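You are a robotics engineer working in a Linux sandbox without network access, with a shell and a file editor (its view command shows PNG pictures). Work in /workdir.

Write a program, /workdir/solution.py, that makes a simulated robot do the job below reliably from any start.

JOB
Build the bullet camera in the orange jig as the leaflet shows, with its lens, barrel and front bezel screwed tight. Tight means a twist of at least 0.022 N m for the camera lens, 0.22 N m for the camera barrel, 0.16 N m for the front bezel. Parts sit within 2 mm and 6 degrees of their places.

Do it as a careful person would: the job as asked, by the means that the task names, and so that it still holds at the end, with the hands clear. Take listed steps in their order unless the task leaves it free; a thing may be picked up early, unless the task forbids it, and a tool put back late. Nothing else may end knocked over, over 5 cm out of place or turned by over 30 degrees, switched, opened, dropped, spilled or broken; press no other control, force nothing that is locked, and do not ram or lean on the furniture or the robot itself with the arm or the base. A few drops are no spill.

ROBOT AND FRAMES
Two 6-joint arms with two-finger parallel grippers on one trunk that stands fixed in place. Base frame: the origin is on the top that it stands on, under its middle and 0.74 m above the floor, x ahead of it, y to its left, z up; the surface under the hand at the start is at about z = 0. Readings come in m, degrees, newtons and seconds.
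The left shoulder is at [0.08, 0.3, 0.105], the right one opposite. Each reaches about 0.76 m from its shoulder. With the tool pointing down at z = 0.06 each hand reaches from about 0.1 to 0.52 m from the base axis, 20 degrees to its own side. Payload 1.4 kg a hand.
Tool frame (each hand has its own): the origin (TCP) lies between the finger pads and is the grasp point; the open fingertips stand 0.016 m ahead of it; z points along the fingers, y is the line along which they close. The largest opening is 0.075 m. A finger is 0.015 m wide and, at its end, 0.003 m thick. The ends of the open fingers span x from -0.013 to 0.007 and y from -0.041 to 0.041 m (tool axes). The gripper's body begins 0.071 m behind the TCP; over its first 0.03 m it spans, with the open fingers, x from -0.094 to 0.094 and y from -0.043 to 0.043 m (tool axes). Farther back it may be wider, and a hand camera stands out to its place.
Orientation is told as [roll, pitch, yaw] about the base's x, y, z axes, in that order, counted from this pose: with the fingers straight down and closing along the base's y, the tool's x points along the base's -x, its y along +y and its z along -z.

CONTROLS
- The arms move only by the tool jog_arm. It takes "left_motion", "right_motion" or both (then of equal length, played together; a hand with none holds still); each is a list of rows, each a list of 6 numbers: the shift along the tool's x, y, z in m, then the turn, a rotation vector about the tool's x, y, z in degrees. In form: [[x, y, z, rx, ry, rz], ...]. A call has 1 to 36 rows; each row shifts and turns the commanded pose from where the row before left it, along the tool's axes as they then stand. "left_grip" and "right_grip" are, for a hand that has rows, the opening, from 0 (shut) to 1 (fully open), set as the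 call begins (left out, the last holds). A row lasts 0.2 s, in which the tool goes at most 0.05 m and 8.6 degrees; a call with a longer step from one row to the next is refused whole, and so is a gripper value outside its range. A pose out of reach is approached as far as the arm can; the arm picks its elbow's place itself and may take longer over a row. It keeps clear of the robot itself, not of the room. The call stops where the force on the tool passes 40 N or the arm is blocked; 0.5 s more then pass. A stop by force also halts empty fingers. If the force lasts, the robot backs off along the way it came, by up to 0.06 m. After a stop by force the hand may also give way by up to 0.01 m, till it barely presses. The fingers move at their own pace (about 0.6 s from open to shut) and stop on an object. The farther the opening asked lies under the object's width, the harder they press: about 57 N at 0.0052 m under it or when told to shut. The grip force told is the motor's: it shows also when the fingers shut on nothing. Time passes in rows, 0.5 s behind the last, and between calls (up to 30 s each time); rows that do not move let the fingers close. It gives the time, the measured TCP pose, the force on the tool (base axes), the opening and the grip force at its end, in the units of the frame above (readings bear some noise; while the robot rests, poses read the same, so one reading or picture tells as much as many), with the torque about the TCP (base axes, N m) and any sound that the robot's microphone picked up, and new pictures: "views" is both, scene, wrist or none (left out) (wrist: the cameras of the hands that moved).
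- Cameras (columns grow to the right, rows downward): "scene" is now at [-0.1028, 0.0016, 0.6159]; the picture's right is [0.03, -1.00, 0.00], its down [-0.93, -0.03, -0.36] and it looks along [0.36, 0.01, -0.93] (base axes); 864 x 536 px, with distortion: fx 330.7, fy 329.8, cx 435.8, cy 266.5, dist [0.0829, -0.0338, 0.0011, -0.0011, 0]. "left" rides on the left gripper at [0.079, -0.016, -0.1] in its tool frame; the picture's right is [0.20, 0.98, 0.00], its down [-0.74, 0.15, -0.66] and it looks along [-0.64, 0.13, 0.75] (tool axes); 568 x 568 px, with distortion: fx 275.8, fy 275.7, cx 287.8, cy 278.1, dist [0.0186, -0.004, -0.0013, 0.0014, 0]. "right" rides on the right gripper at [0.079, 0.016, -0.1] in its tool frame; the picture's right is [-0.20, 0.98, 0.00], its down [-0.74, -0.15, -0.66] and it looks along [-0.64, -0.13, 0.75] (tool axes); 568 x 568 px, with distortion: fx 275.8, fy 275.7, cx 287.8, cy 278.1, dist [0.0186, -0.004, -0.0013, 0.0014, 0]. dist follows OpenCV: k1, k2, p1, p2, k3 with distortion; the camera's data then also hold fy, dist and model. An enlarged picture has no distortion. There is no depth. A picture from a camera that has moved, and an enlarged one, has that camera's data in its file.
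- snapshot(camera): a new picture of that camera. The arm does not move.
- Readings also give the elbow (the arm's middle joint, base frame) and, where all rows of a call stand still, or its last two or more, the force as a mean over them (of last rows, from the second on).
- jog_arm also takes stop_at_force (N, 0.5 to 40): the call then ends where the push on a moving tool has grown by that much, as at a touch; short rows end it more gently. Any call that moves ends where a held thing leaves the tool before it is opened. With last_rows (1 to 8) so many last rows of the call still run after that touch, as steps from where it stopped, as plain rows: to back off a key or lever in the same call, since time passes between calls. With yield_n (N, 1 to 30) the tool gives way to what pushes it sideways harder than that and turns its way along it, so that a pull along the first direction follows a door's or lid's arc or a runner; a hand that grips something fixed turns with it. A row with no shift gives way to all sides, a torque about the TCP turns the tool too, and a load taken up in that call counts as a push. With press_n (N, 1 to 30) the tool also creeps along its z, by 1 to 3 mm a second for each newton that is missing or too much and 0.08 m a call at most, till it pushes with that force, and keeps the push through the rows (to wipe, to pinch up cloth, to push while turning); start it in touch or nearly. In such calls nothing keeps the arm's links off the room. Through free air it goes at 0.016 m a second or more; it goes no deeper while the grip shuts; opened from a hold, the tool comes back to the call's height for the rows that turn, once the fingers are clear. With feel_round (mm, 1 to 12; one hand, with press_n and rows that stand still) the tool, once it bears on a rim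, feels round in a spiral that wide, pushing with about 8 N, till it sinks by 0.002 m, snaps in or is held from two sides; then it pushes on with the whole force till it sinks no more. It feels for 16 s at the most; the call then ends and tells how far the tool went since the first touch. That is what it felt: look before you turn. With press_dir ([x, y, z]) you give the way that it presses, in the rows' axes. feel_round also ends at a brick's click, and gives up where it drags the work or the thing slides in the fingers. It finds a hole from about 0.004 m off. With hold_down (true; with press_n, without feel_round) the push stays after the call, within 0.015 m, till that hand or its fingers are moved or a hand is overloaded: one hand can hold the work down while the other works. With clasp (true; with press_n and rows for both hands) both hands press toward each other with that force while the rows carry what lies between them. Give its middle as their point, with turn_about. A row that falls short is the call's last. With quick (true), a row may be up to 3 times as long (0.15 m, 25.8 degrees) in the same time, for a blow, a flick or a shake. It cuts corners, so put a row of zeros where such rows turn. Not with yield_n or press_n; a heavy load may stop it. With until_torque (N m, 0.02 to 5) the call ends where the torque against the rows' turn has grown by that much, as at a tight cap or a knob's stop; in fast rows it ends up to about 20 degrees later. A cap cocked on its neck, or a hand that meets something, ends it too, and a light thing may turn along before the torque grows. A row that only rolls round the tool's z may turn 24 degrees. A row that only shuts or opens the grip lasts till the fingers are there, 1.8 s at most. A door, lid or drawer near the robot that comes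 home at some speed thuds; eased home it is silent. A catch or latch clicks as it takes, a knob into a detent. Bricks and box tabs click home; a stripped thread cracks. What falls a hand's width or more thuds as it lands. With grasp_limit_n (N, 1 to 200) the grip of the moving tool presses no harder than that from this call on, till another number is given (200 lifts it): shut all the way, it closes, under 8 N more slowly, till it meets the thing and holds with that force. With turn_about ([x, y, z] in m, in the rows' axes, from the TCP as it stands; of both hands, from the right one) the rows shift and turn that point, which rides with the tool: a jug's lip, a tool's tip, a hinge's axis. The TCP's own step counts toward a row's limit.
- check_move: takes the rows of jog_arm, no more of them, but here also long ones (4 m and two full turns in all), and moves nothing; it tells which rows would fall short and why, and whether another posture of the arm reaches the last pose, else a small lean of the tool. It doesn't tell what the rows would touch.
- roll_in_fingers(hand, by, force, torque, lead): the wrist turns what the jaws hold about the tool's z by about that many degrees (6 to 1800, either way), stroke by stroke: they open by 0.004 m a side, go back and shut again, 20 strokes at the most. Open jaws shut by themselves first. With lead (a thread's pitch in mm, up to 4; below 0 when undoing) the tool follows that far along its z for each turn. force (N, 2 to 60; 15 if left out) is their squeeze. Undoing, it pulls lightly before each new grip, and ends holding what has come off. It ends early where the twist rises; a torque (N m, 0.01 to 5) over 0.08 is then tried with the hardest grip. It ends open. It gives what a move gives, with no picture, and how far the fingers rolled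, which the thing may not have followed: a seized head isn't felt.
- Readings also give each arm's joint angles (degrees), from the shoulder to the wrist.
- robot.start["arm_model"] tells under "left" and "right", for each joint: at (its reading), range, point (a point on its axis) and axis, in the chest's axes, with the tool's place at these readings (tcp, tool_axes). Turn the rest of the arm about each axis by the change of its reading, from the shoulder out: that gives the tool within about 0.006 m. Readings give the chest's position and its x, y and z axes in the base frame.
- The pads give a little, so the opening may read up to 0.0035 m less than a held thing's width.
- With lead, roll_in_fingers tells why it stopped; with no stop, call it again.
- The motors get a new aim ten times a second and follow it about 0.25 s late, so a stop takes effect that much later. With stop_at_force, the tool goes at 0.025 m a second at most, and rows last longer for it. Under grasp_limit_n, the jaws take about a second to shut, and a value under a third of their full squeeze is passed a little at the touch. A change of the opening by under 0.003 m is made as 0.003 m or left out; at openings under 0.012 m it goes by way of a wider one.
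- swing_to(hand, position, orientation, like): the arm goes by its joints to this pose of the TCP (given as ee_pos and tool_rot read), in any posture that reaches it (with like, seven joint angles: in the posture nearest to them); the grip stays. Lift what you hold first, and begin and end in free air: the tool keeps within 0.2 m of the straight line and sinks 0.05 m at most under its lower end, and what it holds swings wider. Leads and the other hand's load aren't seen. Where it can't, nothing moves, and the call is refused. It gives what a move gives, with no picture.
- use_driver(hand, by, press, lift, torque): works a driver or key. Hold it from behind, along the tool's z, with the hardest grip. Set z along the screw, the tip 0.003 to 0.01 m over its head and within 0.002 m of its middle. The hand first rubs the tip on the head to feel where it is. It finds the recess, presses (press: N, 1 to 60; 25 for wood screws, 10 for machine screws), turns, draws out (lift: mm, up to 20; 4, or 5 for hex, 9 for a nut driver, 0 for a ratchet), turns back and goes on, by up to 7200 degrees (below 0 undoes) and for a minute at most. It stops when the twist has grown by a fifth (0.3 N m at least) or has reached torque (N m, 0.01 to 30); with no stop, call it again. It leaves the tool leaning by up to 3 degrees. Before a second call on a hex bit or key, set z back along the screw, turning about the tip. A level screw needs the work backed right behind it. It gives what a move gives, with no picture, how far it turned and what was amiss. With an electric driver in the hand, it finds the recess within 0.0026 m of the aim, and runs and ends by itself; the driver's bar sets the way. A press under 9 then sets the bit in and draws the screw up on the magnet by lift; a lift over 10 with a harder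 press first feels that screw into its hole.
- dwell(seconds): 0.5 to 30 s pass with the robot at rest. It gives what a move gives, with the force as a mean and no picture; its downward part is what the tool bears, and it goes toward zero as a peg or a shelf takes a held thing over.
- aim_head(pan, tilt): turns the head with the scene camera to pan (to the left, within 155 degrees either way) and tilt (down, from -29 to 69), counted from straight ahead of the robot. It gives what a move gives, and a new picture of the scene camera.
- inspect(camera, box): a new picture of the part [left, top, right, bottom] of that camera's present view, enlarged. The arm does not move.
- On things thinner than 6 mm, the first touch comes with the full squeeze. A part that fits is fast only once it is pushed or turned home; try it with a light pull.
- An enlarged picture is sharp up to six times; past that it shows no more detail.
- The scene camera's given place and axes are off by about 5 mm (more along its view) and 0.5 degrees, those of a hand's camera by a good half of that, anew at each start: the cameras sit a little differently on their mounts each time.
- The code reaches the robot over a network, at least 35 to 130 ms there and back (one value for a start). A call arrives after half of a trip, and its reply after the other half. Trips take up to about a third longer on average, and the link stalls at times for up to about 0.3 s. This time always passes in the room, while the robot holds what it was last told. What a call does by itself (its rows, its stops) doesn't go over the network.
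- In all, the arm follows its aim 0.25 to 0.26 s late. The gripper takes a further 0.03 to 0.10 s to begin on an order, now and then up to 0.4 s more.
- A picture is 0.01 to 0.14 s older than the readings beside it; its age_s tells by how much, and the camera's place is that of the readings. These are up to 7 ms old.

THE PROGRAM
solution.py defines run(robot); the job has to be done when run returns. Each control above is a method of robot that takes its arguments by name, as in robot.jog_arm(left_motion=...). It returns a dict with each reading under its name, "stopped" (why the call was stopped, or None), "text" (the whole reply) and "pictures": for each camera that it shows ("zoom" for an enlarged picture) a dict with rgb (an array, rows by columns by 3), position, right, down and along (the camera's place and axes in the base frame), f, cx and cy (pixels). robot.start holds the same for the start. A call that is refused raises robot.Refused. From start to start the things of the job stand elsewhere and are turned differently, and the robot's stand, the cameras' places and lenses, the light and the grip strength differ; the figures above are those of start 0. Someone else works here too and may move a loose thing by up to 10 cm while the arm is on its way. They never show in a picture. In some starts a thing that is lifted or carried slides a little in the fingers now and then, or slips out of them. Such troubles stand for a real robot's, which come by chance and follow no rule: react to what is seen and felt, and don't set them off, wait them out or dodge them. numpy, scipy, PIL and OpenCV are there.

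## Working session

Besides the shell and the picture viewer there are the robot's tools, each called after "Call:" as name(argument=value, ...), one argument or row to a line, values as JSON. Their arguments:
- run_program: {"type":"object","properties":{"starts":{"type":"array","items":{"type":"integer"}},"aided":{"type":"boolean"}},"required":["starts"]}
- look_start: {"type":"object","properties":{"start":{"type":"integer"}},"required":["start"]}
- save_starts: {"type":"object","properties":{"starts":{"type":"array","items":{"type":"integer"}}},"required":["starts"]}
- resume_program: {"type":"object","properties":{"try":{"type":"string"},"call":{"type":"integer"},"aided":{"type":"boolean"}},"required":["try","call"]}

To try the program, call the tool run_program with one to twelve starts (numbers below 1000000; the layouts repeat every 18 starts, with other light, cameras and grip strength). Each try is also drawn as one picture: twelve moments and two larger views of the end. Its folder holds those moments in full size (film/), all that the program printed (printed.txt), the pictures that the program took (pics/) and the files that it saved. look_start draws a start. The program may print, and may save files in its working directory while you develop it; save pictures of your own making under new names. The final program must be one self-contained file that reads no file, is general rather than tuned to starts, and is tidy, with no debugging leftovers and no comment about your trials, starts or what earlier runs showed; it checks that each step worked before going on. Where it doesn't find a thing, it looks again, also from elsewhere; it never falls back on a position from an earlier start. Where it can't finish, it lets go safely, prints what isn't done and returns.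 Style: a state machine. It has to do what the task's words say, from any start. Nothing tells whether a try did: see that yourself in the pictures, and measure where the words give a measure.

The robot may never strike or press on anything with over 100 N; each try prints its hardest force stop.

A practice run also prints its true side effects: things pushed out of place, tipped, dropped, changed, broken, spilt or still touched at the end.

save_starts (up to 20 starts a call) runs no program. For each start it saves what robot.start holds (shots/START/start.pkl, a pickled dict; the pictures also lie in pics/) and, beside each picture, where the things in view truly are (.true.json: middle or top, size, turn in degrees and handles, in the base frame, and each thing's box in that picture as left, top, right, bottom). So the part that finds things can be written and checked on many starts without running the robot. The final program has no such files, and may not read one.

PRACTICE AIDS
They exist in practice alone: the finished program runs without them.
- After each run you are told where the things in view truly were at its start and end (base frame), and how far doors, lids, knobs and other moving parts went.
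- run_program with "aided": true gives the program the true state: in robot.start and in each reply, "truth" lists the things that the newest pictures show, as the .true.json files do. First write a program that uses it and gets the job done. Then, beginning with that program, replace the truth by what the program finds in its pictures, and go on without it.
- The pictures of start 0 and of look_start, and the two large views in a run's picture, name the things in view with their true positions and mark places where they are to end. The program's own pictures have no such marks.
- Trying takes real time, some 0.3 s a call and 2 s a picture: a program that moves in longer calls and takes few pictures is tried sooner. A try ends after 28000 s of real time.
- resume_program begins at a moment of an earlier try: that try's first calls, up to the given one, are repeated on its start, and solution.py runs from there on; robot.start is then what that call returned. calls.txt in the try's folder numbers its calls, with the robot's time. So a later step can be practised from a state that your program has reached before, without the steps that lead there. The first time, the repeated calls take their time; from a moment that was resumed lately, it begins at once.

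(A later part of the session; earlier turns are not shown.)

```bash
cd /workdir && cat src/j_job.py
```

```text
class Pilot(Planner):
    """Takes the hands through the air."""
    PARKED = np.array([75, -10, 105, 82, 0, 0]) * DEG

    def other(self, hand):
        return next(other for other in self.scene.hands if other is not hand)

    def parked(self, hand):
        return self.PARKED * [hand.outward, 1, 1, 1, 1, 1]

    def park(self, hand):
        goal = hand.arm.true_pose(self.parked(hand))
        if norm(hand.error(goal)) > 10:
            hand.follow(self.route(hand, goal, self.scene.solids(hand, hand.load) + [TABLE]))

    def travel(self, hand, goal):
        """Takes a hand to a pose, after sending the other one out of its way."""
        other = self.other(hand)
        for _ in range(3):
            path = self.route(hand, goal, self.scene.solids(hand, other, hand.load) + [TABLE])
            if self.clearance(hand, path, other.solids()).min() < 25:
                if other.load:
                    path = self.route(hand, goal, self.scene.solids(hand) + [TABLE])
                else:
                    self.park(other)
            stopped = hand.follow(path, rest=2)
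            if stopped != hand.SHORT:
                break
        hand.expect_no(stopped)

    def go_and_see(self, hand, things, distance, **wishes):
        """Takes a hand to where its camera sees the things; tells whether there was a way."""
        for pose in self.viewpoints(hand, things, distance, **wishes)[:5]:
            with suppress(NoWay):
                if norm(hand.error(pose)) > 1:
                    self.travel(hand, pose)
                return True
        return False

    def withdraw(self, hand, height):
        """Takes a hand straight up, till it is clear of this height."""
        tool = hand.pose
        rise = self.raised(hand, tool, height)[2, 3] - tool[2, 3]
        steps = lift(np.linspace(0, rise, 2 + int(rise / 10))[1:])
        return hand.glide(*(self.raised(hand, step @ tool, -np.inf) for step in steps), pace=7, rest=2)

    def scout(self, thing):
        """Seeks a thing with the hands' cameras, first where the head can't see; tells whether it was found."""
        scene = self.scene
        solids = scene.solids(thing)
        spots = table_grid(15) + 8 * Z
        spots = spots[np.min([shape.distance(apply(inv(pose), spots)) for shape, pose in solids], axis=0) > 4]
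        plain = in_sight(spots, scene.head.pose[:3, 3], solids)
        spots = spots[np.argsort(norm(spots - thing.middle) + 200 * plain)]
        for _ in range(12):
            spot = spots[0]
            hand = min(scene.hands, key=lambda hand: norm(spot - hand.arm.foot))
            thing.unknown.value[:] = shift(spot)
            unseen = norm(spots - spot) > 40
            if self.go_and_see(hand, [thing], 260):
                view = hand.camera.look(spot + 110 * np.array([X, -X, Y, -Y]))
                if scene.find(thing, hand.camera, [view], thorough=True, rival=0.5):
                    return True
                unseen &= ~view.clear(apply(inv(view.pose), spots), scene.solids(thing))
            spots = spots[unseen]
            if not len(spots):
                break
        return False


# ---------------------------------------------------------------- the job

@dataclass
class Thread:
    pitch: float
    squeeze: float  # newtons with which it is run down, so that the fingers slip when it is home
    torque: float   # N m to which it is tightened: what is asked, and a margin for the wrist's friction
    TURNS = 3


@dataclass
class Step:
    """One part's place in the camera, with the heights of its foot in the tail cap's axes."""
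    kind: Kind
    guides: tuple           # what is looked at to put it there; it is centred on the first
    entry: float            # where it first meets what is there
    release: float          # where the fingers let go
    seat: float             # where it is home
    x: float = 0
    thread: Thread = None


STEPS = (Step(CAP, (JIG,), 8, 0, 0),
         Step(RING, (CAP,), 39, 36.2, 23.2),
         Step(POWER, (CAP,), 77, 40, 39),
         Step(BRASS, (CAP, POWER), 77, 40.6, 40.6, x=-17),
         Step(BRASS, (CAP, POWER), 77, 40.6, 40.6, x=17),
         Step(SENSOR, (CAP, POWER), 77, 53, 53),
         Step(LENS, (SENSOR,), 66.6, 63.2, 60.2, thread=Thread(1, 12, 0.08)),
         Step(NYLON, (SENSOR,), 77, 63.5, 54.5, x=-17),
         Step(NYLON, (SENSOR,), 77, 63.5, 54.5, x=17),
         Step(DIODES, (SENSOR, LENS), 90, 68.3, 68.3),
         Step(HOOD, (LENS, DIODES), 90, 74, 74),
         Step(BARREL, (DIODES, CAP), 92, 31.2, 26.7, thread=Thread(1.5, 5, 0.45)),
         Step(BEZEL, (BARREL,), 92, 89.4, 84.9, thread=Thread(1.5, 5, 0.33)))
POCKET_FLOOR = 10
BUILDING_SPACE = Shape().box((18, 13), 10, 22).tube(31, 21.5, 110).tube(15, 21.5, 110)


class Job:
    """The state machine. Each state is a method that gives the next state, or None at the end."""
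    SETBACKS_A_STEP = 9

    def __init__(self, robot):
        self.scene = Scene(robot)
        self.pilot = Pilot(self.scene)
        self.fitted = []
        self.setbacks = 0
        self.part = self.move = None
        self.hand = self.scene.hands[0]
        self.making_room = False
        self.turned = 0

    def run(self):
        state = self.begin
        while state:
            try:
                state = state()
            except Setback as setback:
                print(f"Setback: {setback}.")
                self.setbacks += 1
                state = self.recover if self.setbacks <= self.SETBACKS_A_STEP else self.finish

    # ------------------------------------------------------------ what the states share

    @property
    def step(self):
        return STEPS[len(self.fitted)]

    @property
    def guides(self):
        return [self.scene.the(kind) for kind in self.step.guides]

    @property
    def loose(self):
        return [thing for thing in self.scene.things if thing.kind.grip and thing not in self.fitted]

    def goal(self, height):
        """The pose of the step's part with its foot at this height of the camera."""
        if self.step.kind is CAP:
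            return self.scene.the(JIG).pose @ lift(POCKET_FLOOR + height)
        base = self.scene.the(CAP).pose
        base = base @ turn(Z, 0 if base[0, 1] > 0 else np.pi)
        centre = apply(inv(base), self.guides[0].middle)[0]
        return base @ shift([centre[0] + self.step.x, centre[1], height])

    def holding(self, goal):
        """The tool pose that puts the held part at the goal, in the turn nearest to its present one."""
        twist, symmetry = yaw_of(inv(goal) @ self.part.pose), self.part.kind.symmetry
        if symmetry:
            twist = np.round(twist * symmetry / (2 * np.pi)) * 2 * np.pi / symmetry
        return goal @ turn(Z, twist) @ inv(self.part.unknown.value)

    def sits_at(self, lowest, highest):
        """Whether the part sits straight in its place, with its foot between these heights."""
        miss = inv(self.goal(0)) @ self.part.pose
        return lowest - 3 < miss[2, 3] < highest + 1.6 and norm(miss[:2, 3]) < 3 and tilt_of(miss) < 5 * DEG

    def sits(self):
        return self.sits_at(self.step.seat, self.step.release if self.step.thread else self.step.seat)

    def allow_for_play(self):
        """Allows for the tail cap having shifted in its pocket."""
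        if self.fitted:
            self.fitted[0].unknown.loosen(spread(0.7, 0.05, 0.1, 1))

    def look_at_work(self, least=0.35):
        """Measures the part and its guides with both hands' cameras; tells whether the part was seen."""
        scene, things = self.scene, [*self.guides, self.part]
        seen = scene.look(self.hand.camera, *things, least=least)[-1]
        watcher = self.pilot.other(self.hand).camera
        if watcher.faces(self.part.middle):
            return scene.look(watcher, *things, least=least)[-1] or seen
        return scene.look(scene.head.camera, *things, wary=True)[-1] or seen

    def open_fingers(self):
        self.hand.grip(2 * (self.part.kind.grip[0] + PLAY))

    def lower(self, tool):
        """Lowers the hand in short steps to the tool pose; gives how far above it the hand was held up."""
        hand = self.hand
        heights = np.linspace(hand.error(tool)[2], 0, 2 + int(abs(hand.error(tool)[2]) / 3.5))
        for height in heights[1:]:
            before = hand.error(tool)[2]
            stopped = hand.glide(lift(height) @ tool, pace=1.8, rest=1)
            above = hand.error(tool)[2]
            if stopped or above > max(height + 3, before - 1.5):
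                break
        return hand.error(tool)[2]

    def plan(self):
        """The move that takes the part to its place, or out of the way."""
        step, pilot = self.step, self.pilot
        if self.making_room:
            moves = (pilot.move(self.part, spot, 10, any_turn=True) for spot in pilot.free_spots(self.part))
        else:
            moves = [pilot.move(self.part, self.goal(step.release), step.entry + 5 - step.release)]
        return next((move for move in moves if move.hand), None)

    # ------------------------------------------------------------ getting ready

    def begin(self):
        for hand in self.scene.hands:
            hand.follow(np.array([hand.joints, self.pilot.parked(hand)]))
        self.scene.head.aim(0, 58)
        self.scene.survey()
        return self.choose

    def calibrate(self):
        """Shows a hand's camera the fixtures from several sides, which reveals the arm's errors."""
        scene, hand = self.scene, self.hand
        jig = scene.the(JIG)
        boards = [scene.the(kind) for kind in (RIBBED_BOARD, PEG_BOARD) if scene.the(kind).found]
        board = min(boards or [jig], key=lambda thing: norm(thing.middle - hand.arm.foot))
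        fingers = sightings = 0
        hand.grip(50)
        for thing, distance, swing in (jig, 270, 0), (board, 250, -50), (board, 230, 50), (jig, 210, 70), (jig, 210, -70):
            direction = apply(turn(Z, swing * DEG), unit(hand.arm.foot - thing.middle))[0] + 2 * Z
            if self.pilot.go_and_see(hand, [thing], distance, direction=direction):
                fingers += fingers < 2 and scene.look_at_fingers(hand)
                doubt = scene.belief.doubt(hand.camera.guess().inverse() @ thing.guess())
                sightings += bool(scene.look(hand.camera, thing, margin=8 + 2 * np.sqrt(np.trace(doubt[:3, :3])))[0])
        self.pilot.park(hand)
        if sightings < 3 or not fingers:
            raise Setback(f"the {hand.side} arm could not be calibrated")
        hand.calibrated = True
        return self.choose

    def choose(self):
        """Decides what is to be done next."""
        scene = self.scene
        if len(self.fitted) == len(STEPS):
            return self.finish
        self.part = scene.the(JIG)
        if not self.part.found:
            return self.search
        for self.hand in scene.hands:
            if not self.hand.calibrated:
                return self.calibrate
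        site = [(BUILDING_SPACE, self.part.pose)]
        self.part = min((part for part in self.loose if part.kind is self.step.kind),
                        key=lambda part: (not part.found, norm(part.middle - self.goal(0)[:3, 3])))
        if not self.part.found:
            return self.search
        obstacles = [part for part in self.loose
                     if part.found and part is not self.part and gap(part.shape, part.pose, site) < 1]
        self.making_room = bool(obstacles)
        self.part = max(obstacles, key=lambda part: part.top, default=self.part)
        return self.approach

    def search(self):
        for hand in self.scene.hands:
            self.pilot.park(hand)
        self.scene.survey()
        if not self.part.found and not self.pilot.scout(self.part):
            self.part.mistaken_at.clear()
            raise Setback(f"the {self.part.kind.name} was not found")
        return self.choose

    # ------------------------------------------------------------ fetching a part

    def approach(self):
        """Brings a hand over the part and looks at it closely."""
        part, before = self.part, self.part.pose
        self.move = self.plan()
        if not self.move and not self.making_room:
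            self.making_room = True
            self.move = self.plan()
        if self.move:
            self.hand = self.move.hand
            self.pilot.travel(self.hand, self.pilot.raised(self.hand, part.pose @ self.move.grasp, part.top + 15))
            self.open_fingers()
        else:
            self.hand = min(self.scene.hands, key=lambda hand: norm(part.middle - hand.arm.foot))
            self.pilot.go_and_see(self.hand, [part], 180)
        if not self.scene.examine(self.hand.camera, part):
            part.lose()
            part.mistaken_at.append(part.middle)
            raise Setback(f"the {part.kind.name} is not where it was")
        if part.kind is self.step.kind and self.sits():
            return self.seated
        if norm(np.diff(apply(np.array([before, part.pose]), part.shape.skin), axis=0)).max() > 6:
            raise Setback(f"the {part.kind.name} lies otherwise than it seemed to")
        if not self.move:
            raise Setback(f"there is no way to take the {part.kind.name}")
        return self.grasp

    def grasp(self):
        scene, hand, part = self.scene, self.hand, self.part
        hand.settle(self.pilot.raised(hand, part.pose @ self.move.grasp, part.top + 5), 1)
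        if not scene.look(hand.camera, part)[0]:
            raise Setback(f"the {part.kind.name} has moved")
        tool = part.pose @ self.move.grasp
        hand.glide(lift(min(15, hand.error(tool)[2])) @ tool, pace=5)
        if self.lower(tool) > 3:
            raise Setback(f"the fingers did not get round the {part.kind.name}")
        hand.settle(tool, 0.7, 2)
        hand.grip(0, part.kind.squeeze)
        if not hand.grips(part):
            raise Setback(f"the fingers missed the {part.kind.name}")
        scene.take_in_hand(hand, part)
        return self.lift

    def lift(self):
        hand, part = self.hand, self.part
        rises = np.arange(22, 80, 5)
        free = gap(part.shape, lift(rises) @ part.pose, self.scene.solids(part, *self.scene.hands)) > 6
        hand.expect_no(self.pilot.withdraw(hand, part.pose[2, 3] + rises[free.argmax()]))
        if not self.scene.look(hand.camera, part, least=0.35)[0] or not hand.grips(part):
            raise Setback(f"the {part.kind.name} is not in the fingers as it should be")
        return self.set_aside if self.making_room else self.carry

    def set_aside(self):
        """Stands the held part on the table."""
        hand, part, pilot = self.hand, self.part, self.pilot
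        twists = turn(Z, yaw_of(part.pose) + np.array(sorted(wrap(AZIMUTHS), key=abs)))
        tools = (spot @ twist @ inv(part.unknown.value) for spot in pilot.free_spots(part) for twist in twists)
        tool = next((tool for tool in tools if hand.arm.slack(tool) > 3 * DEG and pilot.can_place(hand, lift(4) @ tool, 10)), None)
        if tool is None:
            raise Setback(f"there is no place to put the {part.kind.name} down")
        pilot.travel(hand, pilot.raised(hand, tool, 12))
        self.lower(pilot.raised(hand, tool, 0))
        self.open_fingers()
        hand.load = None
        part.pass_to(None, spread(1, 2, 2, 2))
        pilot.withdraw(hand, part.top + 15)
        if not self.scene.examine(hand.camera, part):
            part.lose()
        raise Setback(f"the {part.kind.name} had to be set aside")

    # ------------------------------------------------------------ fitting a part

    def carry(self):
        """Brings the part over its place, and the other hand's camera beside it."""
        hand, part, step, pilot = self.hand, self.part, self.step, self.pilot
        tool = self.move.goal @ inv(part.unknown.value)
        if not pilot.can_place(hand, tool, step.entry + 3 - step.release):
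            return self.set_aside
        pilot.travel(hand, pilot.raised(hand, tool, max(thing.top for thing in self.fitted + self.guides) + 8))
        self.scene.look(hand.camera, *self.guides, part, least=0.35)
        hand.expect_no(hand.glide(self.holding(self.goal(step.entry + 4)), pace=5))
        pilot.go_and_see(pilot.other(hand), [self.guides[0], part], 250,
                         avoid=hand.camera.guess().pose[:3, 3] - part.middle)
        return self.insert

    def insert(self):
        """Lowers the part to its place; where it is held up, it is lifted, measured and tried again."""
        hand, part, step = self.hand, self.part, self.step
        press = 1 if step.thread or step.release == step.seat else 0
        for attempt in range(5):
            aside = shift(apply(turn(Z, 2.4 * attempt), 0.7 * max(0, attempt - 1) * X)[0])
            if not self.look_at_work():
                raise Setback(f"the {part.kind.name} is not seen in the fingers")
            hand.settle(aside @ self.holding(self.goal(step.entry + 1.5)), 0.8)
            self.scene.look(hand.camera, *self.guides, part, least=0.35)
            hand.settle(aside @ self.holding(self.goal(step.entry + 1.5)))
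            if self.lower(aside @ self.holding(self.goal(step.release - press))) < 2 + press or not hand.grips(part):
                return self.let_go
            hand.glide(self.holding(self.goal(step.entry + 3)), pace=3, rest=1)
            self.allow_for_play()
            part.loosen(spread(0.3, 1, 2, 0.5))
        raise Setback(f"the {part.kind.name} does not go on")

    def let_go(self):
        hand, part, step = self.hand, self.part, self.step
        self.open_fingers()
        hand.load = None
        fall = 0 if step.thread else (inv(self.goal(step.seat)) @ part.pose)[2, 3]
        part.pass_to(self.fitted[0] if self.fitted else self.guides[0], spread(0.7, 2 + abs(fall) / 3, 1.5, 1.5))
        part.unknown.value[:] = lift(-fall) @ part.unknown.value
        return self.check

    def check(self):
        """Lifts the hand off, and makes sure that the part sits."""
        self.allow_for_play()
        self.pilot.withdraw(self.hand, max(thing.top for thing in self.fitted + [self.part]) + 20)
        if not self.look_at_work(least=0.5) or not self.sits():
            raise Setback(f"the {self.part.kind.name} does not sit in its place")
        return self.seated

    def seated(self):
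        if self.step.thread and not (self.part.tight and self.sits_at(self.step.seat, self.step.seat)):
            return self.reach_for_thread
        print(f"The {self.part.kind.name} is {'tight' if self.step.thread else 'in place'}.")
        self.fitted.append(self.part)
        self.setbacks = 0
        return self.choose

    # ------------------------------------------------------------ screwing

    def arc(self, hand):
        """The longest row of upright tool poses, clockwise round the part, that a hand can pass through."""
        part = self.part
        axis = shift(part.middle) @ shift(-self.goal(0)[:3, 3]) @ self.goal(-part.shape.middle[2])
        tools = axis @ grasps(part.kind)[0, 0, 0] @ turn(Z, np.arange(0, 360, 5) * DEG)
        free = hand.arm.slack(lift([[0], [4]]) @ tools).min(0) > DEG
        order = np.roll(np.arange(len(tools)), -free.argmin())
        row = max(np.split(order, np.flatnonzero(~free[order])), key=len)[1:]
        return tools[row[max(0, len(row) - 41) // 2:][:41]]

    def reach_for_thread(self):
        """Puts the open fingers of the better placed hand round the part."""
        part, pilot = self.part, self.pilot
        self.hand = hand = max(self.scene.hands, key=lambda hand: len(self.arc(hand)) + 3 * (hand is self.hand))
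        if len(self.arc(hand)) < 6:
            raise Setback(f"no hand can turn the {part.kind.name}")
        pilot.park(pilot.other(hand))
        pilot.travel(hand, pilot.raised(hand, max(self.arc(hand), key=hand.arm.slack), part.top + 12))
        self.open_fingers()
        if not self.scene.look(hand.camera, *self.guides, part)[-1] or not self.sits():
            raise Setback(f"the {part.kind.name} has left its place")
        tool = min(self.arc(hand), key=lambda tool: abs(yaw_of(inv(hand.pose) @ tool)))
        hand.settle(pilot.raised(hand, tool, part.top + 4), 1)
        hand.expect_no(hand.glide(pilot.raised(hand, lift(8) @ tool, 0), tool, pace=4, rest=1))
        part.tight, self.turned = False, 0
        return self.run_down

    def swing_back(self):
        """Turns the open hand back to the start of its arc, and gives the arc."""
        hand, arc = self.hand, self.arc(self.hand)
        way = hand.joints_for(arc[::-1])
        way = way[way[:, 5] <= max(hand.joints[5], way[-1, 5])]
        hand.expect_no(hand.follow(np.vstack([hand.aimed_joints, way]), pace=8, rest=1))
        hand.settle(arc[0], 0.7, 2)
        return arc

    def grip_to_turn(self, force):
        self.hand.grip(0, force)
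        if not self.hand.grips(self.part):
            raise Setback(f"the fingers missed the {self.part.kind.name}")

    def run_down(self):
        """One stroke with a light grip, which ends early if the thread gets stiff."""
        hand, part, thread = self.hand, self.part, self.step.thread
        arc = self.swing_back()
        self.grip_to_turn(thread.squeeze)
        way = hand.joints_for(lift(-np.linspace(0, 1.2, len(arc))) @ arc)
        stiff = hand.follow(np.vstack([hand.aimed_joints, way]), pace=8, rest=1, until_torque=min(0.08, thread.torque * 0.6))
        if not hand.grips(part):
            raise Setback(f"the {part.kind.name} has left the fingers")
        turns = (yaw_of(inv(arc[0]) @ hand.pose) + 0.1) % (2 * np.pi) / (2 * np.pi)
        self.turned += turns
        part.unknown.value[2, 3] = max(self.step.seat, part.unknown.value[2, 3] - thread.pitch * turns)
        self.open_fingers()
        return self.tighten if stiff or self.turned > thread.TURNS + 0.2 else self.run_down

    def tighten(self):
        """Turns on in small steps with a firm grip, bearing down, till the wrist feels the torque twice."""
        hand, part, thread = self.hand, self.part, self.step.thread
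        start = self.swing_back()[0]
        twists = []
        for angle in np.arange(1, 21) * 2 * DEG:
            if len(twists) == 3:
                self.grip_to_turn(30 if thread.torque > 0.2 else 20)
            hand.expect_no(hand.glide(lift(-1.5 * (len(twists) >= 3)) @ start @ turn(Z, angle), rest=2))
            twists.append(hand.reading("wrist_torque")[2])
            felt = np.array(twists[3:]) - np.mean(twists[:3])
            part.tight = len(felt) > 1 and felt[-2:].min() > thread.torque
            if part.tight or len(felt) > 6 and felt[-3:].mean() < 0.4 * thread.torque:
                break
        self.open_fingers()
        self.turned += 0.25
        if part.tight:
            part.loosen(spread(0.3, 1.5, 0.5, 0))
            return self.check
        if self.turned > 3 * thread.TURNS:
            raise Setback(f"the {part.kind.name} does not get tight")
        return self.run_down

    # ------------------------------------------------------------ trouble, and the end

    def recover(self):
        """Sorts out what the hand holds, and takes up the work again."""
        hand, part = self.hand, self.part
        self.allow_for_play()
        if hand.load:
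            hand.grip(0, part.kind.squeeze)
            at_work = self.fitted and norm((part.middle - self.goal(0)[:3, 3])[:2]) < 8
            if hand.grips(part):
                part.loosen(spread(1, 2, 4, 1))
                self.making_room |= self.setbacks % 3 == 0
                return self.lift
            if at_work and not self.making_room:
                return self.let_go
            hand.load = None
            part.lose()
        hand.grip(hand.opening + 2 * PLAY * (hand.reading("grip_force") > 1))
        self.pilot.withdraw(hand, 125)
        return self.choose

    def finish(self):
        """Puts down what is held, takes the hands clear and reports."""
        if self.hand.load:
            with suppress(Setback):
                self.pilot.withdraw(self.hand, 125)
                self.set_aside()
        for hand in self.hand, self.pilot.other(self.hand):
            with suppress(Setback):
                hand.grip(hand.opening + 2 * PLAY)
                self.pilot.park(hand)
        undone = [step.kind.name for step in STEPS[len(self.fitted):]]
        print(f"Not done: {', '.join(undone)}." if undone else "The camera is built.")


def run(robot):
    Job(robot).run()
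```

```bash
cd /workdir && cat src/d_vision.py src/e_search.py src/f_belief.py src/h_scene.py
```

```text
# ---------------------------------------------------------------- pictures

@dataclass
class Fit:
    """A shape laid onto a picture: its pose in the camera's axes and how well that is known."""
    pose: np.ndarray
    information: np.ndarray
    score: float
    share_seen: float


class View:
    """An enlarged picture, in which shapes are found by their edges and colours."""
    # Hue and half its range in degrees, least and most saturation.
    HUES = {"blue": (220, 25, 0.3, 1), "green": (130, 40, 0.2, 1), "red": (0, 14, 0.3, 1),
            "orange": (17, 12, 0.4, 1), "brass": (42, 15, 0.55, 1), "wood": (32, 14, 0.25, 0.7)}

    def __init__(self, picture, pose):
        self.focal, self.centre = picture["f"], np.array([picture["cx"], picture["cy"]])
        self.image = cv2.GaussianBlur(picture["rgb"].astype(np.float32), (0, 0), 1.0)
        self.muted = 0.6 * self.image + 0.4 * self.image.mean(2, keepdims=True)
        self.size = np.array(self.image.shape[1::-1])
        self.pose = pose
        self.random = np.random.default_rng(0)
        self._maps = {}

    def project(self, points):
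        return points[..., :2] / np.maximum(points[..., 2:], 1) * self.focal + self.centre

    def shows(self, pixels, margin=3):
        return ((pixels > margin) & (pixels < self.size - 1 - margin)).all(-1)

    def maps(self, step):
        """Edge directions and colours of the picture shrunk by step."""
        if step not in self._maps:
            image = cv2.resize(self.image, None, fx=1 / step, fy=1 / step, interpolation=cv2.INTER_AREA)
            dx, dy = (cv2.Sobel(np.log(image + 25), -1, *order) / 8 for order in ((1, 0), (0, 1)))
            xx, xy, yy = (cv2.GaussianBlur(term.sum(2), (0, 0), 0.6) for term in (dx * dx, dx * dy, dy * dy))
            power = xx + yy + 0.03 ** 2
            hue, saturation, value = cv2.split(cv2.cvtColor(image, cv2.COLOR_RGB2HSV))
            bright = np.percentile(value, 90)
            maps = {"straight": (xx - yy) / power, "slanted": 2 * xy / power, "dark": (value < 0.6 * bright) & (value * saturation < 0.15 * bright),
                    "pale": (value > 0.45 * bright) & (saturation < 0.27)}
            for name, (middle, width, least, most) in self.HUES.items():
                maps[name] = ((abs((hue - middle + 180) % 360 - 180) < width) & (value > 0.15 * bright)
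                              & (saturation > least) & (saturation <= most))
            self._maps[step] = {name: layer.astype(np.float32) for name, layer in maps.items()}
        return self._maps[step]

    def outline(self, shape, pose):
        """The shape's edge points that face the camera, with their pixels, normals and weights."""
        points, stretches = shape.outline(inv(pose)[:3, 3])
        pixels = self.project(apply(pose, points))
        along = self.project(apply(pose, points + 0.1 * stretches)) - pixels
        return points, pixels, unit(along)[:, ::-1] * [1, -1], norm(along) / norm(along).sum()

    def clear(self, points, others):
        """Which points (camera axes) are in the picture and not behind one of the (shape, pose) others."""
        return self.shows(self.project(points)) & in_sight(apply(self.pose, points), self.pose[:3, 3], others)

    def colour_share(self, shape, pose, others=()):
        """The share of the shape's surface that has the colour it should have."""
        matches = [[1.0]]
        for colour, points in shape.paints:
            points = apply(pose, points[~shape.hides(points, inv(pose)[:3, 3])])
            column, row = (self.project(points[self.clear(points, others)]) / 2).astype(int).T
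            matches.append(self.maps(2)[colour][row, column])
        return np.concatenate(matches).mean()

    def colour_area(self, colour, place, reach):
        """How many square mm of this colour lie within reach of a place (camera axes)."""
        scale = self.focal / place[2] / 2
        left, top, right, bottom = np.maximum(0, np.add.outer([-reach * scale, reach * scale],
                                                              self.project(place) / 2).ravel()).astype(int)
        return self.maps(2)[colour][top:bottom, left:right].sum() / scale ** 2

    def _correlate(self, name, step, pixels, weights, reach):
        """The weighted sum of a map over the pixels, for all shifts up to reach."""
        cells = np.rint((pixels + 0.5) / step - 0.5).astype(int)
        corner = cells.min(0)
        stamp = np.zeros(np.ptp(cells, axis=0)[::-1] + 1, np.float32)
        np.add.at(stamp, tuple((cells - corner).T[::-1]), weights)
        window = cv2.warpAffine(self.maps(step)[name], np.c_[np.eye(2), reach - corner],
                                tuple(np.add(stamp.shape[::-1], 2 * reach)), flags=cv2.INTER_NEAREST)
        return cv2.matchTemplate(window, stamp, cv2.TM_CCORR)

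    def slide(self, shape, pose, reach, coloured=False, count=1):
        """Slides the shape across the line of sight by up to reach; gives the best (score, pose) pairs."""
        middle = apply(pose, shape.middle)[0]
        scale = self.focal / middle[2]
        step = max(1, round(scale * np.clip(min(shape.radius / 22, reach / 4), 0.4, 2.5)))
        cells = int(reach * scale / step) + 1
        _, pixels, normals, lengths = self.outline(shape, pose)
        across, down = normals.T
        score = (self._correlate("straight", step, pixels, (across ** 2 - down ** 2) * lengths, cells)
                 + self._correlate("slanted", step, pixels, 2 * across * down * lengths, cells))
        for colour, points in shape.paints if coloured else ():
            points = points[~shape.hides(points, inv(pose)[:3, 3])]
            if len(points):
                share = self._correlate(colour, step, self.project(apply(pose, points)), 1 / len(points), cells)
                score *= 0.5 + 0.5 * share
        peaks = np.argwhere(score >= cv2.dilate(score, np.ones((5, 5))))
        results = []
        for row, column in peaks[np.argsort(-score[tuple(peaks.T)])[:count]]:
            moved = middle + np.array([column - cells, row - cells, 0]) * step / scale
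            results.append((score[row, column], shift(moved - middle) @ pose))
        return results

    def _edges_across(self, pixels, normals, reach, finest):
        """For each pixel and each step of up to reach along its normal: the nearest edge and its strength."""
        steps = np.arange(-reach - 2, reach + 3)
        profiles = []
        for aside in (-2, 0, 2):
            spots = (pixels + aside * normals[:, ::-1] * [1, -1])[:, None] + steps[:, None] * normals[:, None]
            profiles.append(cv2.remap(self.muted, spots.astype(np.float32), None, cv2.INTER_LINEAR,
                                      borderMode=cv2.BORDER_REPLICATE))
        profile, steps = np.mean(profiles, 0), steps[2:-2]
        slope = norm(profile[:, 2:] - profile[:, :-2]) / 2
        before, here, after = slope[:, :-2], slope[:, 1:-1], slope[:, 2:]
        peak = (here > before) & (here >= after) & (here > norm(profiles[2] - profiles[0])[:, 2:-2] / 2)
        contrast = peak * here / (profile[:, 2:-2].mean(2) + 25)
        offset = steps + np.clip((before - after) / np.minimum(2 * (before + after - 2 * here), -1e-9), -0.5, 0.5)
        strongest = np.argsort(-contrast, axis=1)[:, :6]
        offset, contrast = (np.take_along_axis(table, strongest, 1) for table in (offset, contrast))
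        strength = np.interp(contrast, [0.006, 0.016, 0.06], [0, 0.7, 1])
        choice = (strength[:, None] / (finest + abs(offset[:, None] - steps[:, None]))).argmax(2)
        return np.take_along_axis(offset, choice, 1), np.take_along_axis(strength, choice, 1)

    def match(self, shape, pose, covariance, others=()):
        """Draws the shape's edges onto those of the picture.

        An edge easily catches its neighbour, so a swarm of poses round the given one settles, and the best wins.
        """
        start, prior = pose, inv(covariance)
        scale = self.focal / apply(pose, shape.middle)[0, 2]
        finest = max(1.5, shape.roughness * scale)
        widest = max(2 * finest, scale * np.clip(shape.radius / 15, 1, 5))
        for width, swarm in (widest, 150), (widest / 2, 50), (finest, 1):
            points, pixels, normals, lengths = self.outline(shape, pose)
            seen = self.clear(apply(pose, points), others)
            if seen.sum() < 12:
                return Fit(start, prior, 0, 0)
            points, normals, placed = points[seen], normals[seen], apply(pose, points[seen])
            reach, rows = int(3 * width), np.arange(len(points))
            edges, strengths = self._edges_across(pixels[seen], normals, reach, finest)
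            pull = np.c_[normals, -(normals * placed[:, :2]).sum(1) / placed[:, 2]]
            pull = pull * self.focal / placed[:, 2:] @ pose[:3, :3]
            jacobian = np.c_[pull, np.cross(points, pull)]
            products = (jacobian[:, :, None] * jacobian[:, None]).reshape(-1, 36)
            scatter = np.linalg.cholesky(inv(prior + 6 * products.mean(0).reshape(6, 6) / width ** 2))
            twists = np.linspace(0, 1.2, swarm)[:, None] * self.random.normal(size=(swarm, 6)) @ scatter.T
            back = to_twist(inv(pose) @ start)
            for tolerance in [*np.geomspace(max(width, finest), finest, 5), finest, finest]:
                moved = twists @ jacobian.T
                cells = np.clip(np.rint(moved).astype(int) + reach, 0, 2 * reach)
                target, strength = edges[rows, cells], strengths[rows, cells]
                weight = strength / (1 + (2 * (target - moved) / tolerance) ** 2) ** 2 * (3 / finest) ** 2
                information = (weight @ products).reshape(-1, 6, 6)
                twists = np.linalg.solve(information + prior,
                                         (weight * target @ jacobian + prior @ back)[..., None])[..., 0]
            # Creases within the silhouette often don't show, so they count less.
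            crease = np.all([shape.hides(apply(inv(pose), 2 * (placed + side * np.c_[normals, 0 * rows])),
                                         inv(pose)[:3, 3]) for side in (-0.4, 0.4)], axis=0)
            scores = np.average(strength * np.exp(-((target - twists @ jacobian.T) / finest) ** 2), 1,
                                lengths[seen] * np.where(crease, 0.5, 1))
            best = (scores - 0.01 * ((twists - back) @ prior * (twists - back)).sum(1)).argmax()
            pose = pose @ from_twist(twists[best])
        return Fit(pose, information[best], scores[best], lengths[seen].sum())


# ---------------------------------------------------------------- searching

WORK_AREA = np.array([[-40, -580], [680, 520]])
ARM_FEET = {"left": np.array([60.0, 300, 0]), "right": np.array([60.0, -300, 0])}


def trunk_shape():
    shape = Shape().tube(58, 0, 15, rims=(0, 0)).box((35, 42), 0, 250, (-5, 0), (0, 0))
    for foot in ARM_FEET.values():
        shape.tube(50, 0, 65, at=foot[:2], rims=(0, 0))
    return shape


TRUNK = trunk_shape(), np.eye(4)
TABLE = Shape().box((2000, 2000), -200, 0), np.eye(4)


def spread(across, up, tilt, yaw):
    """A covariance from standard deviations in mm and degrees."""
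    return np.diag(np.square([across, across, up, tilt * DEG, tilt * DEG, yaw * DEG]))


def table_grid(pitch):
    xs, ys = np.meshgrid(*(np.arange(low, high, pitch) for low, high in WORK_AREA.T))
    return np.c_[xs.ravel(), ys.ravel(), np.zeros(xs.size)]


def attitudes(kind, toppled):
    """The ways in which a thing may rest, about its middle: upright, or else leaning and lying."""
    if toppled:
        leans = (14, 28, 90, 103) if kind.may_lie else (14, 28)
        turns = [turn(Z, way * DEG) @ turn(X, lean * DEG)
                 for lean in leans for way in range(0, 360, 15 if lean > 45 else 45)]
    elif kind is LEAFLET:
        turns = turn(Z, np.arange(-120, -60, 1.5) * DEG)
    else:
        step = np.clip(7 / kind.shape.radius, 3 * DEG, 10 * DEG)
        turns = turn(Z, np.arange(0, 2 * np.pi / kind.symmetry, step) if kind.symmetry else [0])
    return np.array(turns) @ shift(-kind.shape.middle)


def rest_along_sight(view, shape, pose, solids):
    """Moves a pose along the line of sight until the shape rests on the table or on the solids."""
    ray = apply(pose, shape.middle)[0] - view.pose[:3, 3]
    skin = apply(pose, shape.skin)
    column = Shape().hull(np.vstack([skin, skin + 25 * Z]))
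    for step in shift((np.arange(25) - skin[:, 2].min())[:, None] * ray / ray[2]):
        if gap(column, step, solids) > -1.5:
            return step @ pose
    return None


def propose(views, kind, solids, thorough):
    """Yields (view, place) for the spots that look most like a thing of this kind."""
    shape, hits, places = kind.shape, [], []
    reach = np.clip(shape.radius, 60, 90)
    spots = table_grid(1.9 * reach) + Z * shape.middle[2]
    ways = attitudes(kind, False)[::7 if kind.grip else 2]
    if thorough and kind.grip:
        ways = np.concatenate([ways, attitudes(kind, True)[::5]])
    for view in views:
        for spot, seen in zip(spots, apply(inv(view.pose), spots)):
            if seen[2] < 100 or not view.shows(view.project(seen), -reach * view.focal / seen[2]):
                continue
            if thorough or all(view.colour_area(colour, seen, reach + 20) > 0.1 * shape.radius ** 2
                               for colour, _ in shape.paints):
                hits += [(score, view, view.pose @ pose) for way in inv(view.pose) @ shift(spot) @ ways
                         for score, pose in view.slide(shape, way, reach, True, 4)]
    for _, view, pose in sorted(hits, key=lambda hit: -hit[0]):
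        ray = apply(pose, shape.middle)[0] - view.pose[:3, 3]
        place = view.pose[:3, 3] + ray * (shape.middle[2] - view.pose[2, 3]) / ray[2]
        outside = (np.clip(place[:2], *WORK_AREA) != place[:2]).any()
        if outside or any(norm(place - other) < 0.7 * shape.radius + 4 for other in places):
            continue
        if view.shows(view.project(apply(inv(view.pose) @ pose, shape.skin))).mean() > (0.8 if kind.grip else 0.5):
            places.append(place)
            pose = rest_along_sight(view, shape, pose, solids)
            if pose is not None and view.clear(apply(inv(view.pose) @ pose, shape.skin), solids).mean() > 0.4:
                yield view, apply(pose, shape.middle)[0]


def identify(view, kind, place, solids):
    """The likeliest (score, pose) of a thing of this kind whose middle is near place."""
    shape = kind.shape
    loose = spread(5, 5, 8 if kind.grip else 0.5, 10)
    best = 0, None
    for toppled in (False, True) if kind.grip else (False,):
        starts = [view.slide(shape, inv(view.pose) @ shift(place) @ way, 6 + shape.radius / 6, True)[0]
                  for way in attitudes(kind, toppled)]
        for _, pose in sorted(starts, key=lambda start: -start[0])[:3]:
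            if toppled and kind.symmetry:
                pose = view.match(shape, pose, loose, solids).pose
                pose = max((view.slide(shape, pose @ shift(shape.middle) @ way, 2)[0]
                            for way in attitudes(kind, False)), key=lambda start: start[0])[1]
            fit = view.match(shape, pose, loose, solids)
            score = fit.score * (0.5 + 0.5 * view.colour_share(shape, fit.pose, solids))
            score *= min(1, 0.1 + 1.3 * fit.share_seen) * (0.93 if toppled else 1)
            if score > best[0]:
                best = score, view.pose @ fit.pose
        if best[0] > 0.7:
            break
    return best


# ---------------------------------------------------------------- estimation

@dataclass
class Guess:
    """A pose, and the twist in its own axes by which it follows each of the filter's unknowns."""
    pose: np.ndarray
    slopes: np.ndarray

    def __matmul__(self, other):
        return Guess(self.pose @ other.pose, adjoint(inv(other.pose)) @ self.slopes + other.slopes)

    def inverse(self):
        return Guess(inv(self.pose), -adjoint(self.pose) @ self.slopes)


class Belief:
    """One Kalman filter over the cameras' mounts, the arms' errors and the things' poses."""
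    SIZE = 6 * 28

    def __init__(self):
        self.unknowns = []
        self.covariance = np.zeros((self.SIZE, self.SIZE))

    def certain(self, pose):
        return Guess(pose, np.zeros((6, self.SIZE)))

    def doubt(self, guess):
        return guess.slopes @ self.covariance @ guess.slopes.T

    def surprise(self, guess, measured, noise):
        """By how many standard deviations a measured pose misses the guess."""
        miss = to_twist(inv(guess.pose) @ measured)
        return np.sqrt(miss @ np.linalg.solve(self.doubt(guess) + noise, miss))

    def observe(self, predict, measured, noise):
        """Takes in a measured pose; predict() gives the guess of it."""
        before = [unknown.value.copy() for unknown in self.unknowns]
        change = np.zeros(self.SIZE)
        for _ in range(3):
            guess = predict()
            gain = self.covariance @ guess.slopes.T @ inv(self.doubt(guess) + noise)
            change = gain @ (to_twist(inv(guess.pose) @ measured) + guess.slopes @ change)
            for unknown, value in zip(self.unknowns, before):
                step = change[unknown.span]
                unknown.value[:] = value + step if value.ndim == 1 else value @ from_twist(step)
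        keep = np.eye(self.SIZE) - gain @ guess.slopes
        self.covariance = keep @ self.covariance @ keep.T + gain @ noise @ gain.T


class Unknown:
    """Six of the filter's unknowns: a pose or a vector, which the filter changes in place."""

    def __init__(self, belief, value, covariance):
        self.belief, self.value = belief, value
        self.span = slice(6 * len(belief.unknowns), 6 * len(belief.unknowns) + 6)
        self.slopes = np.eye(belief.SIZE)[self.span]
        belief.unknowns.append(self)
        self.loosen(covariance)

    def guess(self):
        return Guess(self.value.copy(), self.slopes)

    def loosen(self, covariance):
        self.belief.covariance[self.span, self.span] += covariance

    def become(self, guess, covariance):
        """Takes the value of a guess, with its doubt and some more."""
        mapping = np.eye(self.belief.SIZE)
        mapping[self.span] = guess.slopes
        self.belief.covariance = mapping @ self.belief.covariance @ mapping.T
        self.value[:] = guess.pose
        self.loosen(covariance)


class Thing:
    """A fixture or a part. Its unknown is its pose on its carrier: a hand, another thing or the table (None)."""

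    def __init__(self, belief, kind):
        self.kind, self.shape = kind, kind.shape
        self.unknown = Unknown(belief, np.eye(4), 0)
        self.carrier = None
        self.found = self.tight = False
        self.mistaken_at = []

    def guess(self):
        return self.carrier.guess() @ self.unknown.guess() if self.carrier else self.unknown.guess()

    @property
    def pose(self):
        return self.guess().pose

    @property
    def middle(self):
        return apply(self.pose, self.shape.middle)[0]

    @property
    def top(self):
        return apply(self.pose, self.shape.skin)[:, 2].max()

    def loosen(self, covariance):
        """Allows for its having moved about its middle."""
        about_middle = adjoint(shift(self.shape.middle))
        self.unknown.loosen(about_middle @ covariance @ about_middle.T)

    def lose(self):
        self.pass_to(None, 0)
        self.found = False

    def put(self, pose, covariance):
        self.carrier, self.found = None, True
        self.unknown.become(self.unknown.belief.certain(pose), covariance)

    def pass_to(self, carrier, covariance):
        self.unknown.become(carrier.guess().inverse() @ self.guess() if carrier else self.guess(), covariance)
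        self.carrier = carrier


# ---------------------------------------------------------------- what is where

class Scene:
    """The things on the table and the robot among them, kept up to date by looking."""
    # Large and distinct things are sought first, so that they can't be taken for the small ones.
    KINDS = (LEAFLET, JIG, RIBBED_BOARD, PEG_BOARD, BARREL, CAP, RING, POWER, DIODES, SENSOR, BEZEL,
             HOOD, LENS, BRASS, BRASS, NYLON, NYLON)

    def __init__(self, robot):
        self.link, self.belief = Link(robot), Belief()
        self.head = Head(self.link, self.belief)
        self.hands = [Hand(self.link, self.belief, side) for side in ARM_FEET]
        self.things = [Thing(self.belief, kind) for kind in self.KINDS]

    def the(self, kind):
        return next(thing for thing in self.things if thing.kind is kind)

    def solids(self, *without):
        """The (shape, pose) of everything known but these things and hands."""
        return ([TRUNK] + [solid for hand in self.hands if hand not in without for solid in hand.solids()]
                + [(thing.shape, thing.pose) for thing in self.things if thing.found and thing not in without])

    def _measure(self, view, shape, predict, others, reach=0, turnable=False):
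        """Fits a shape near its predicted pose in the camera's axes; gives the fit and its noise."""
        guess = predict()
        doubt = self.belief.doubt(guess)
        reach = max(reach, 3 * np.sqrt(np.trace(doubt[:3, :3])))
        loose = 9 * doubt + spread(1, 1, 1, 1)

        def better(fit, starts):
            fits = [fit] + [view.match(shape, start, loose, others) for start in starts]
            return max(fits, key=lambda rival: rival.score * min(1, 4 * rival.share_seen) + 0.02 * (rival is fit))

        fit = better(view.match(shape, guess.pose, loose, others),
                     [pose for _, pose in view.slide(shape, guess.pose, min(reach, 60), count=2)])
        if turnable and doubt[5, 5] > (0.8 * DEG) ** 2:
            fit = better(fit, fit.pose @ turn(Z, np.array([-9, -6, -3, 3, 6, 9]) * DEG))
        eye = inv(fit.pose)[:3, 3]
        noise = 4 * inv(fit.information + inv(spread(100, 100, 300, 300)))
        noise[:3, :3] += (np.outer(eye, eye) * (0.002 + 0.25 / shape.radius) ** 2
                          + np.eye(3) * (0.1 ** 2 + eye @ eye * 3e-4 ** 2))
        about_middle = adjoint(shift(shape.middle))
        return fit, noise + about_middle @ spread(0, 0, 0.2 + 8 / shape.radius, 0.2) @ about_middle.T

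    def sight(self, camera, view, thing, least=0.45, reach=0, wary=False):
        """Measures a thing in a view. Gives its score: 0 if it is not there, None if it is out of sight.

        Unless wary, a good fit far from the expected pose is taken for the thing having moved.
        """
        def predict():
            return camera.guess().inverse() @ thing.guess()

        view.pose = camera.guess().pose
        others = self.solids(thing)
        points, _, _, lengths = view.outline(thing.shape, predict().pose)
        if lengths[view.clear(apply(predict().pose, points), others)].sum() < 0.2:
            return None
        fit, noise = self._measure(view, thing.shape, predict, others, reach, thing.kind.grip and thing.kind.symmetry)
        if fit.score < least or fit.share_seen < 0.15:
            return 0
        surprise = self.belief.surprise(predict(), fit.pose, noise)
        if surprise < 5.5:
            noise *= max(1, surprise / 2.5) ** 2
        elif wary or fit.score < least + 0.1 or thing.kind is JIG:
            return 0
        else:
            thing.loosen(spread(5, 3, 5, 10) if thing.kind.grip else spread(5, 0, 0, 3))
        self.belief.observe(predict, fit.pose, noise)
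        return fit.score

    def look(self, camera, *things, margin=8, **options):
        """Takes one picture of the things and measures them; gives their scores."""
        points = np.vstack([apply(thing.pose, thing.shape.skin) for thing in things])
        view = camera.look(np.vstack([points + margin * way for way in (X, -X, Y, -Y)]))
        return [self.sight(camera, view, thing, **options) for thing in things]

    def look_at_fingers(self, hand):
        """Measures where a hand's camera sits, by the outlines of its own fingers."""
        shape = finger_shape(hand.opening)

        def predict():
            return hand.camera.mount.guess().inverse()

        view = hand.camera.look(apply(hand.pose, 1.2 * shape.skin))
        fit, noise = self._measure(view, shape, predict, ())
        if fit.score > 0.8 and self.belief.surprise(predict(), fit.pose, noise) < 5:
            self.belief.observe(predict, fit.pose, noise)
            return True
        return False

    def examine(self, camera, part):
        """Looks closely at a loose part, and round it if it is not as expected; tells whether it was seen."""
        part.loosen(spread(2, 2, 1, 2))
        score = self.look(camera, part, margin=12, reach=10)[0] or 0
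        if score < 0.65:
            around = camera.look(part.middle + (part.shape.radius + 90) * np.array([X, -X, Y, -Y]))
            if not self.find(part, camera, [around], rival=score) and not score:
                return False
        self.rest(part)
        return True

    def rest(self, part):
        """Takes a part that seems to stand upright on the table or a fixture to do so."""
        fixtures = [(thing.shape, thing.pose) for thing in self.things if thing.found and not thing.kind.grip]
        upright = shift(part.middle) @ turn(Z, yaw_of(part.pose)) @ shift(-part.shape.middle)
        sole = apply(upright, part.shape.skin[part.shape.skin[:, 2] < 0.5]) * [1, 1, 0]
        levels = np.arange(20)
        carried = [shape.distance(apply(inv(pose) @ lift(levels - 0.5), sole)).min(1) < 0 for shape, pose in fixtures]
        sink = upright[2, 3] - np.max(levels * np.any(carried, axis=0))
        noise = spread(1000, 0.4 if abs(sink) < 3 else 1000, 0.15, 1000)
        if tilt_of(part.pose) < 5 * DEG and self.belief.surprise(part.guess(), upright, noise) < 4:
            self.belief.observe(part.guess, lift(-sink) @ upright, noise)

    def take_in_hand(self, hand, part):
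        """Takes in that the pads hold a part by its middle, with its axis in their plane."""
        part.pass_to(hand, spread(0.7, 0.4, 1, 1))
        hand.load = part
        if not part.kind.wall:
            held = part.unknown.value @ lift(part.kind.grip[1])
            point = self.belief.certain(inv(part.unknown.value) @ shift(held[:3, 3]))
            centred = shift(held[:3, 3] * [1, 0, 1]) @ turn(np.cross(held[:3, 2], -held[1, 2] * Y))
            across = np.r_[0, 0, 0, np.cross(held[:3, 2], Y)]
            sure = np.diag([1e-4, 1 / 0.2 ** 2, 1e-4, 1, 1, 1]) + np.outer(across, across) / (0.7 * DEG) ** 2
            self.belief.observe(lambda: part.unknown.guess() @ point, centred, inv(sure))

    def tiles(self):
        """Pictures from the head that cover the work area."""
        return [self.head.camera.look(np.array([[x, y - 250, 0], [x, y + 250, 0]]))
                for x in (130, 400) for y in (-340, 0, 310)]

    def find(self, thing, camera, views, thorough=False, rival=0):
        """Seeks a thing in the views and looks closely at the likeliest spots; tells whether it was found."""
        kind, solids = thing.kind, self.solids(thing)
        best = 0, None, None
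        parts = [(Shape().hull(other.shape.skin), other.pose) for other in self.things
                 if other.found and other.kind.grip and other is not thing and other.shape.radius > 0.9 * kind.shape.radius]

        def on_a_part(view, place):
            eye = view.pose[:3, 3]
            return not in_sight(np.array([2 * place - eye]), eye, parts)[0]

        spots = ((view, place) for view, place in propose(views, kind, solids, thorough)
                 if (thorough or not on_a_part(view, place))
                 and all(norm(place - wrong) > 8 for wrong in thing.mistaken_at))
        for view, place in islice(spots, 8 if thorough else 3):
            if kind is not LEAFLET:
                view = camera.look(place + (thing.shape.radius + 12) * np.array([X, -X, Y, -Y]))
            score, pose = identify(view, kind, place, solids)
            score *= 0.65 if on_a_part(view, place) else 1
            best = max(best, (score, pose, view), key=lambda hit: hit[0])
            if score > 0.6:
                break
        score, pose, view = best
        if score < max(0.45 if thorough else 0.55, rival + 0.03):
            return False
        if not kind.grip or tilt_of(pose) < 4 * DEG:
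            pose = shift(pose[:3, 3]) @ turn(Z, yaw_of(pose))
        rested = rest_along_sight(view, thing.shape, pose, solids if kind.grip else ())
        thing.put(pose if rested is None else rested, spread(8, 2.5, 4, 5) if kind.grip else spread(10, 0.1, 0.05, 3))
        self.sight(camera, view, thing, least=0.35)
        return True

    def survey(self):
        """Checks from the head that the loose things are where they were, and seeks those that aren't."""
        camera, tiles = self.head.camera, self.tiles()
        for thing in self.things:
            if thing.found and not thing.carrier and thing.kind not in (JIG, LEAFLET):
                thing.found = self.look(camera, thing)[0] != 0
        overview = None
        for thing in self.things:
            if not thing.found:
                if not thing.kind.grip:
                    overview = overview or [camera.look(np.array([[100, -450, 0], [100, 450, 0], [700, 0, 260]]))]
                views = tiles if thing.kind.grip else overview
                self.find(thing, camera, views) or self.find(thing, camera, views, thorough=True)
```

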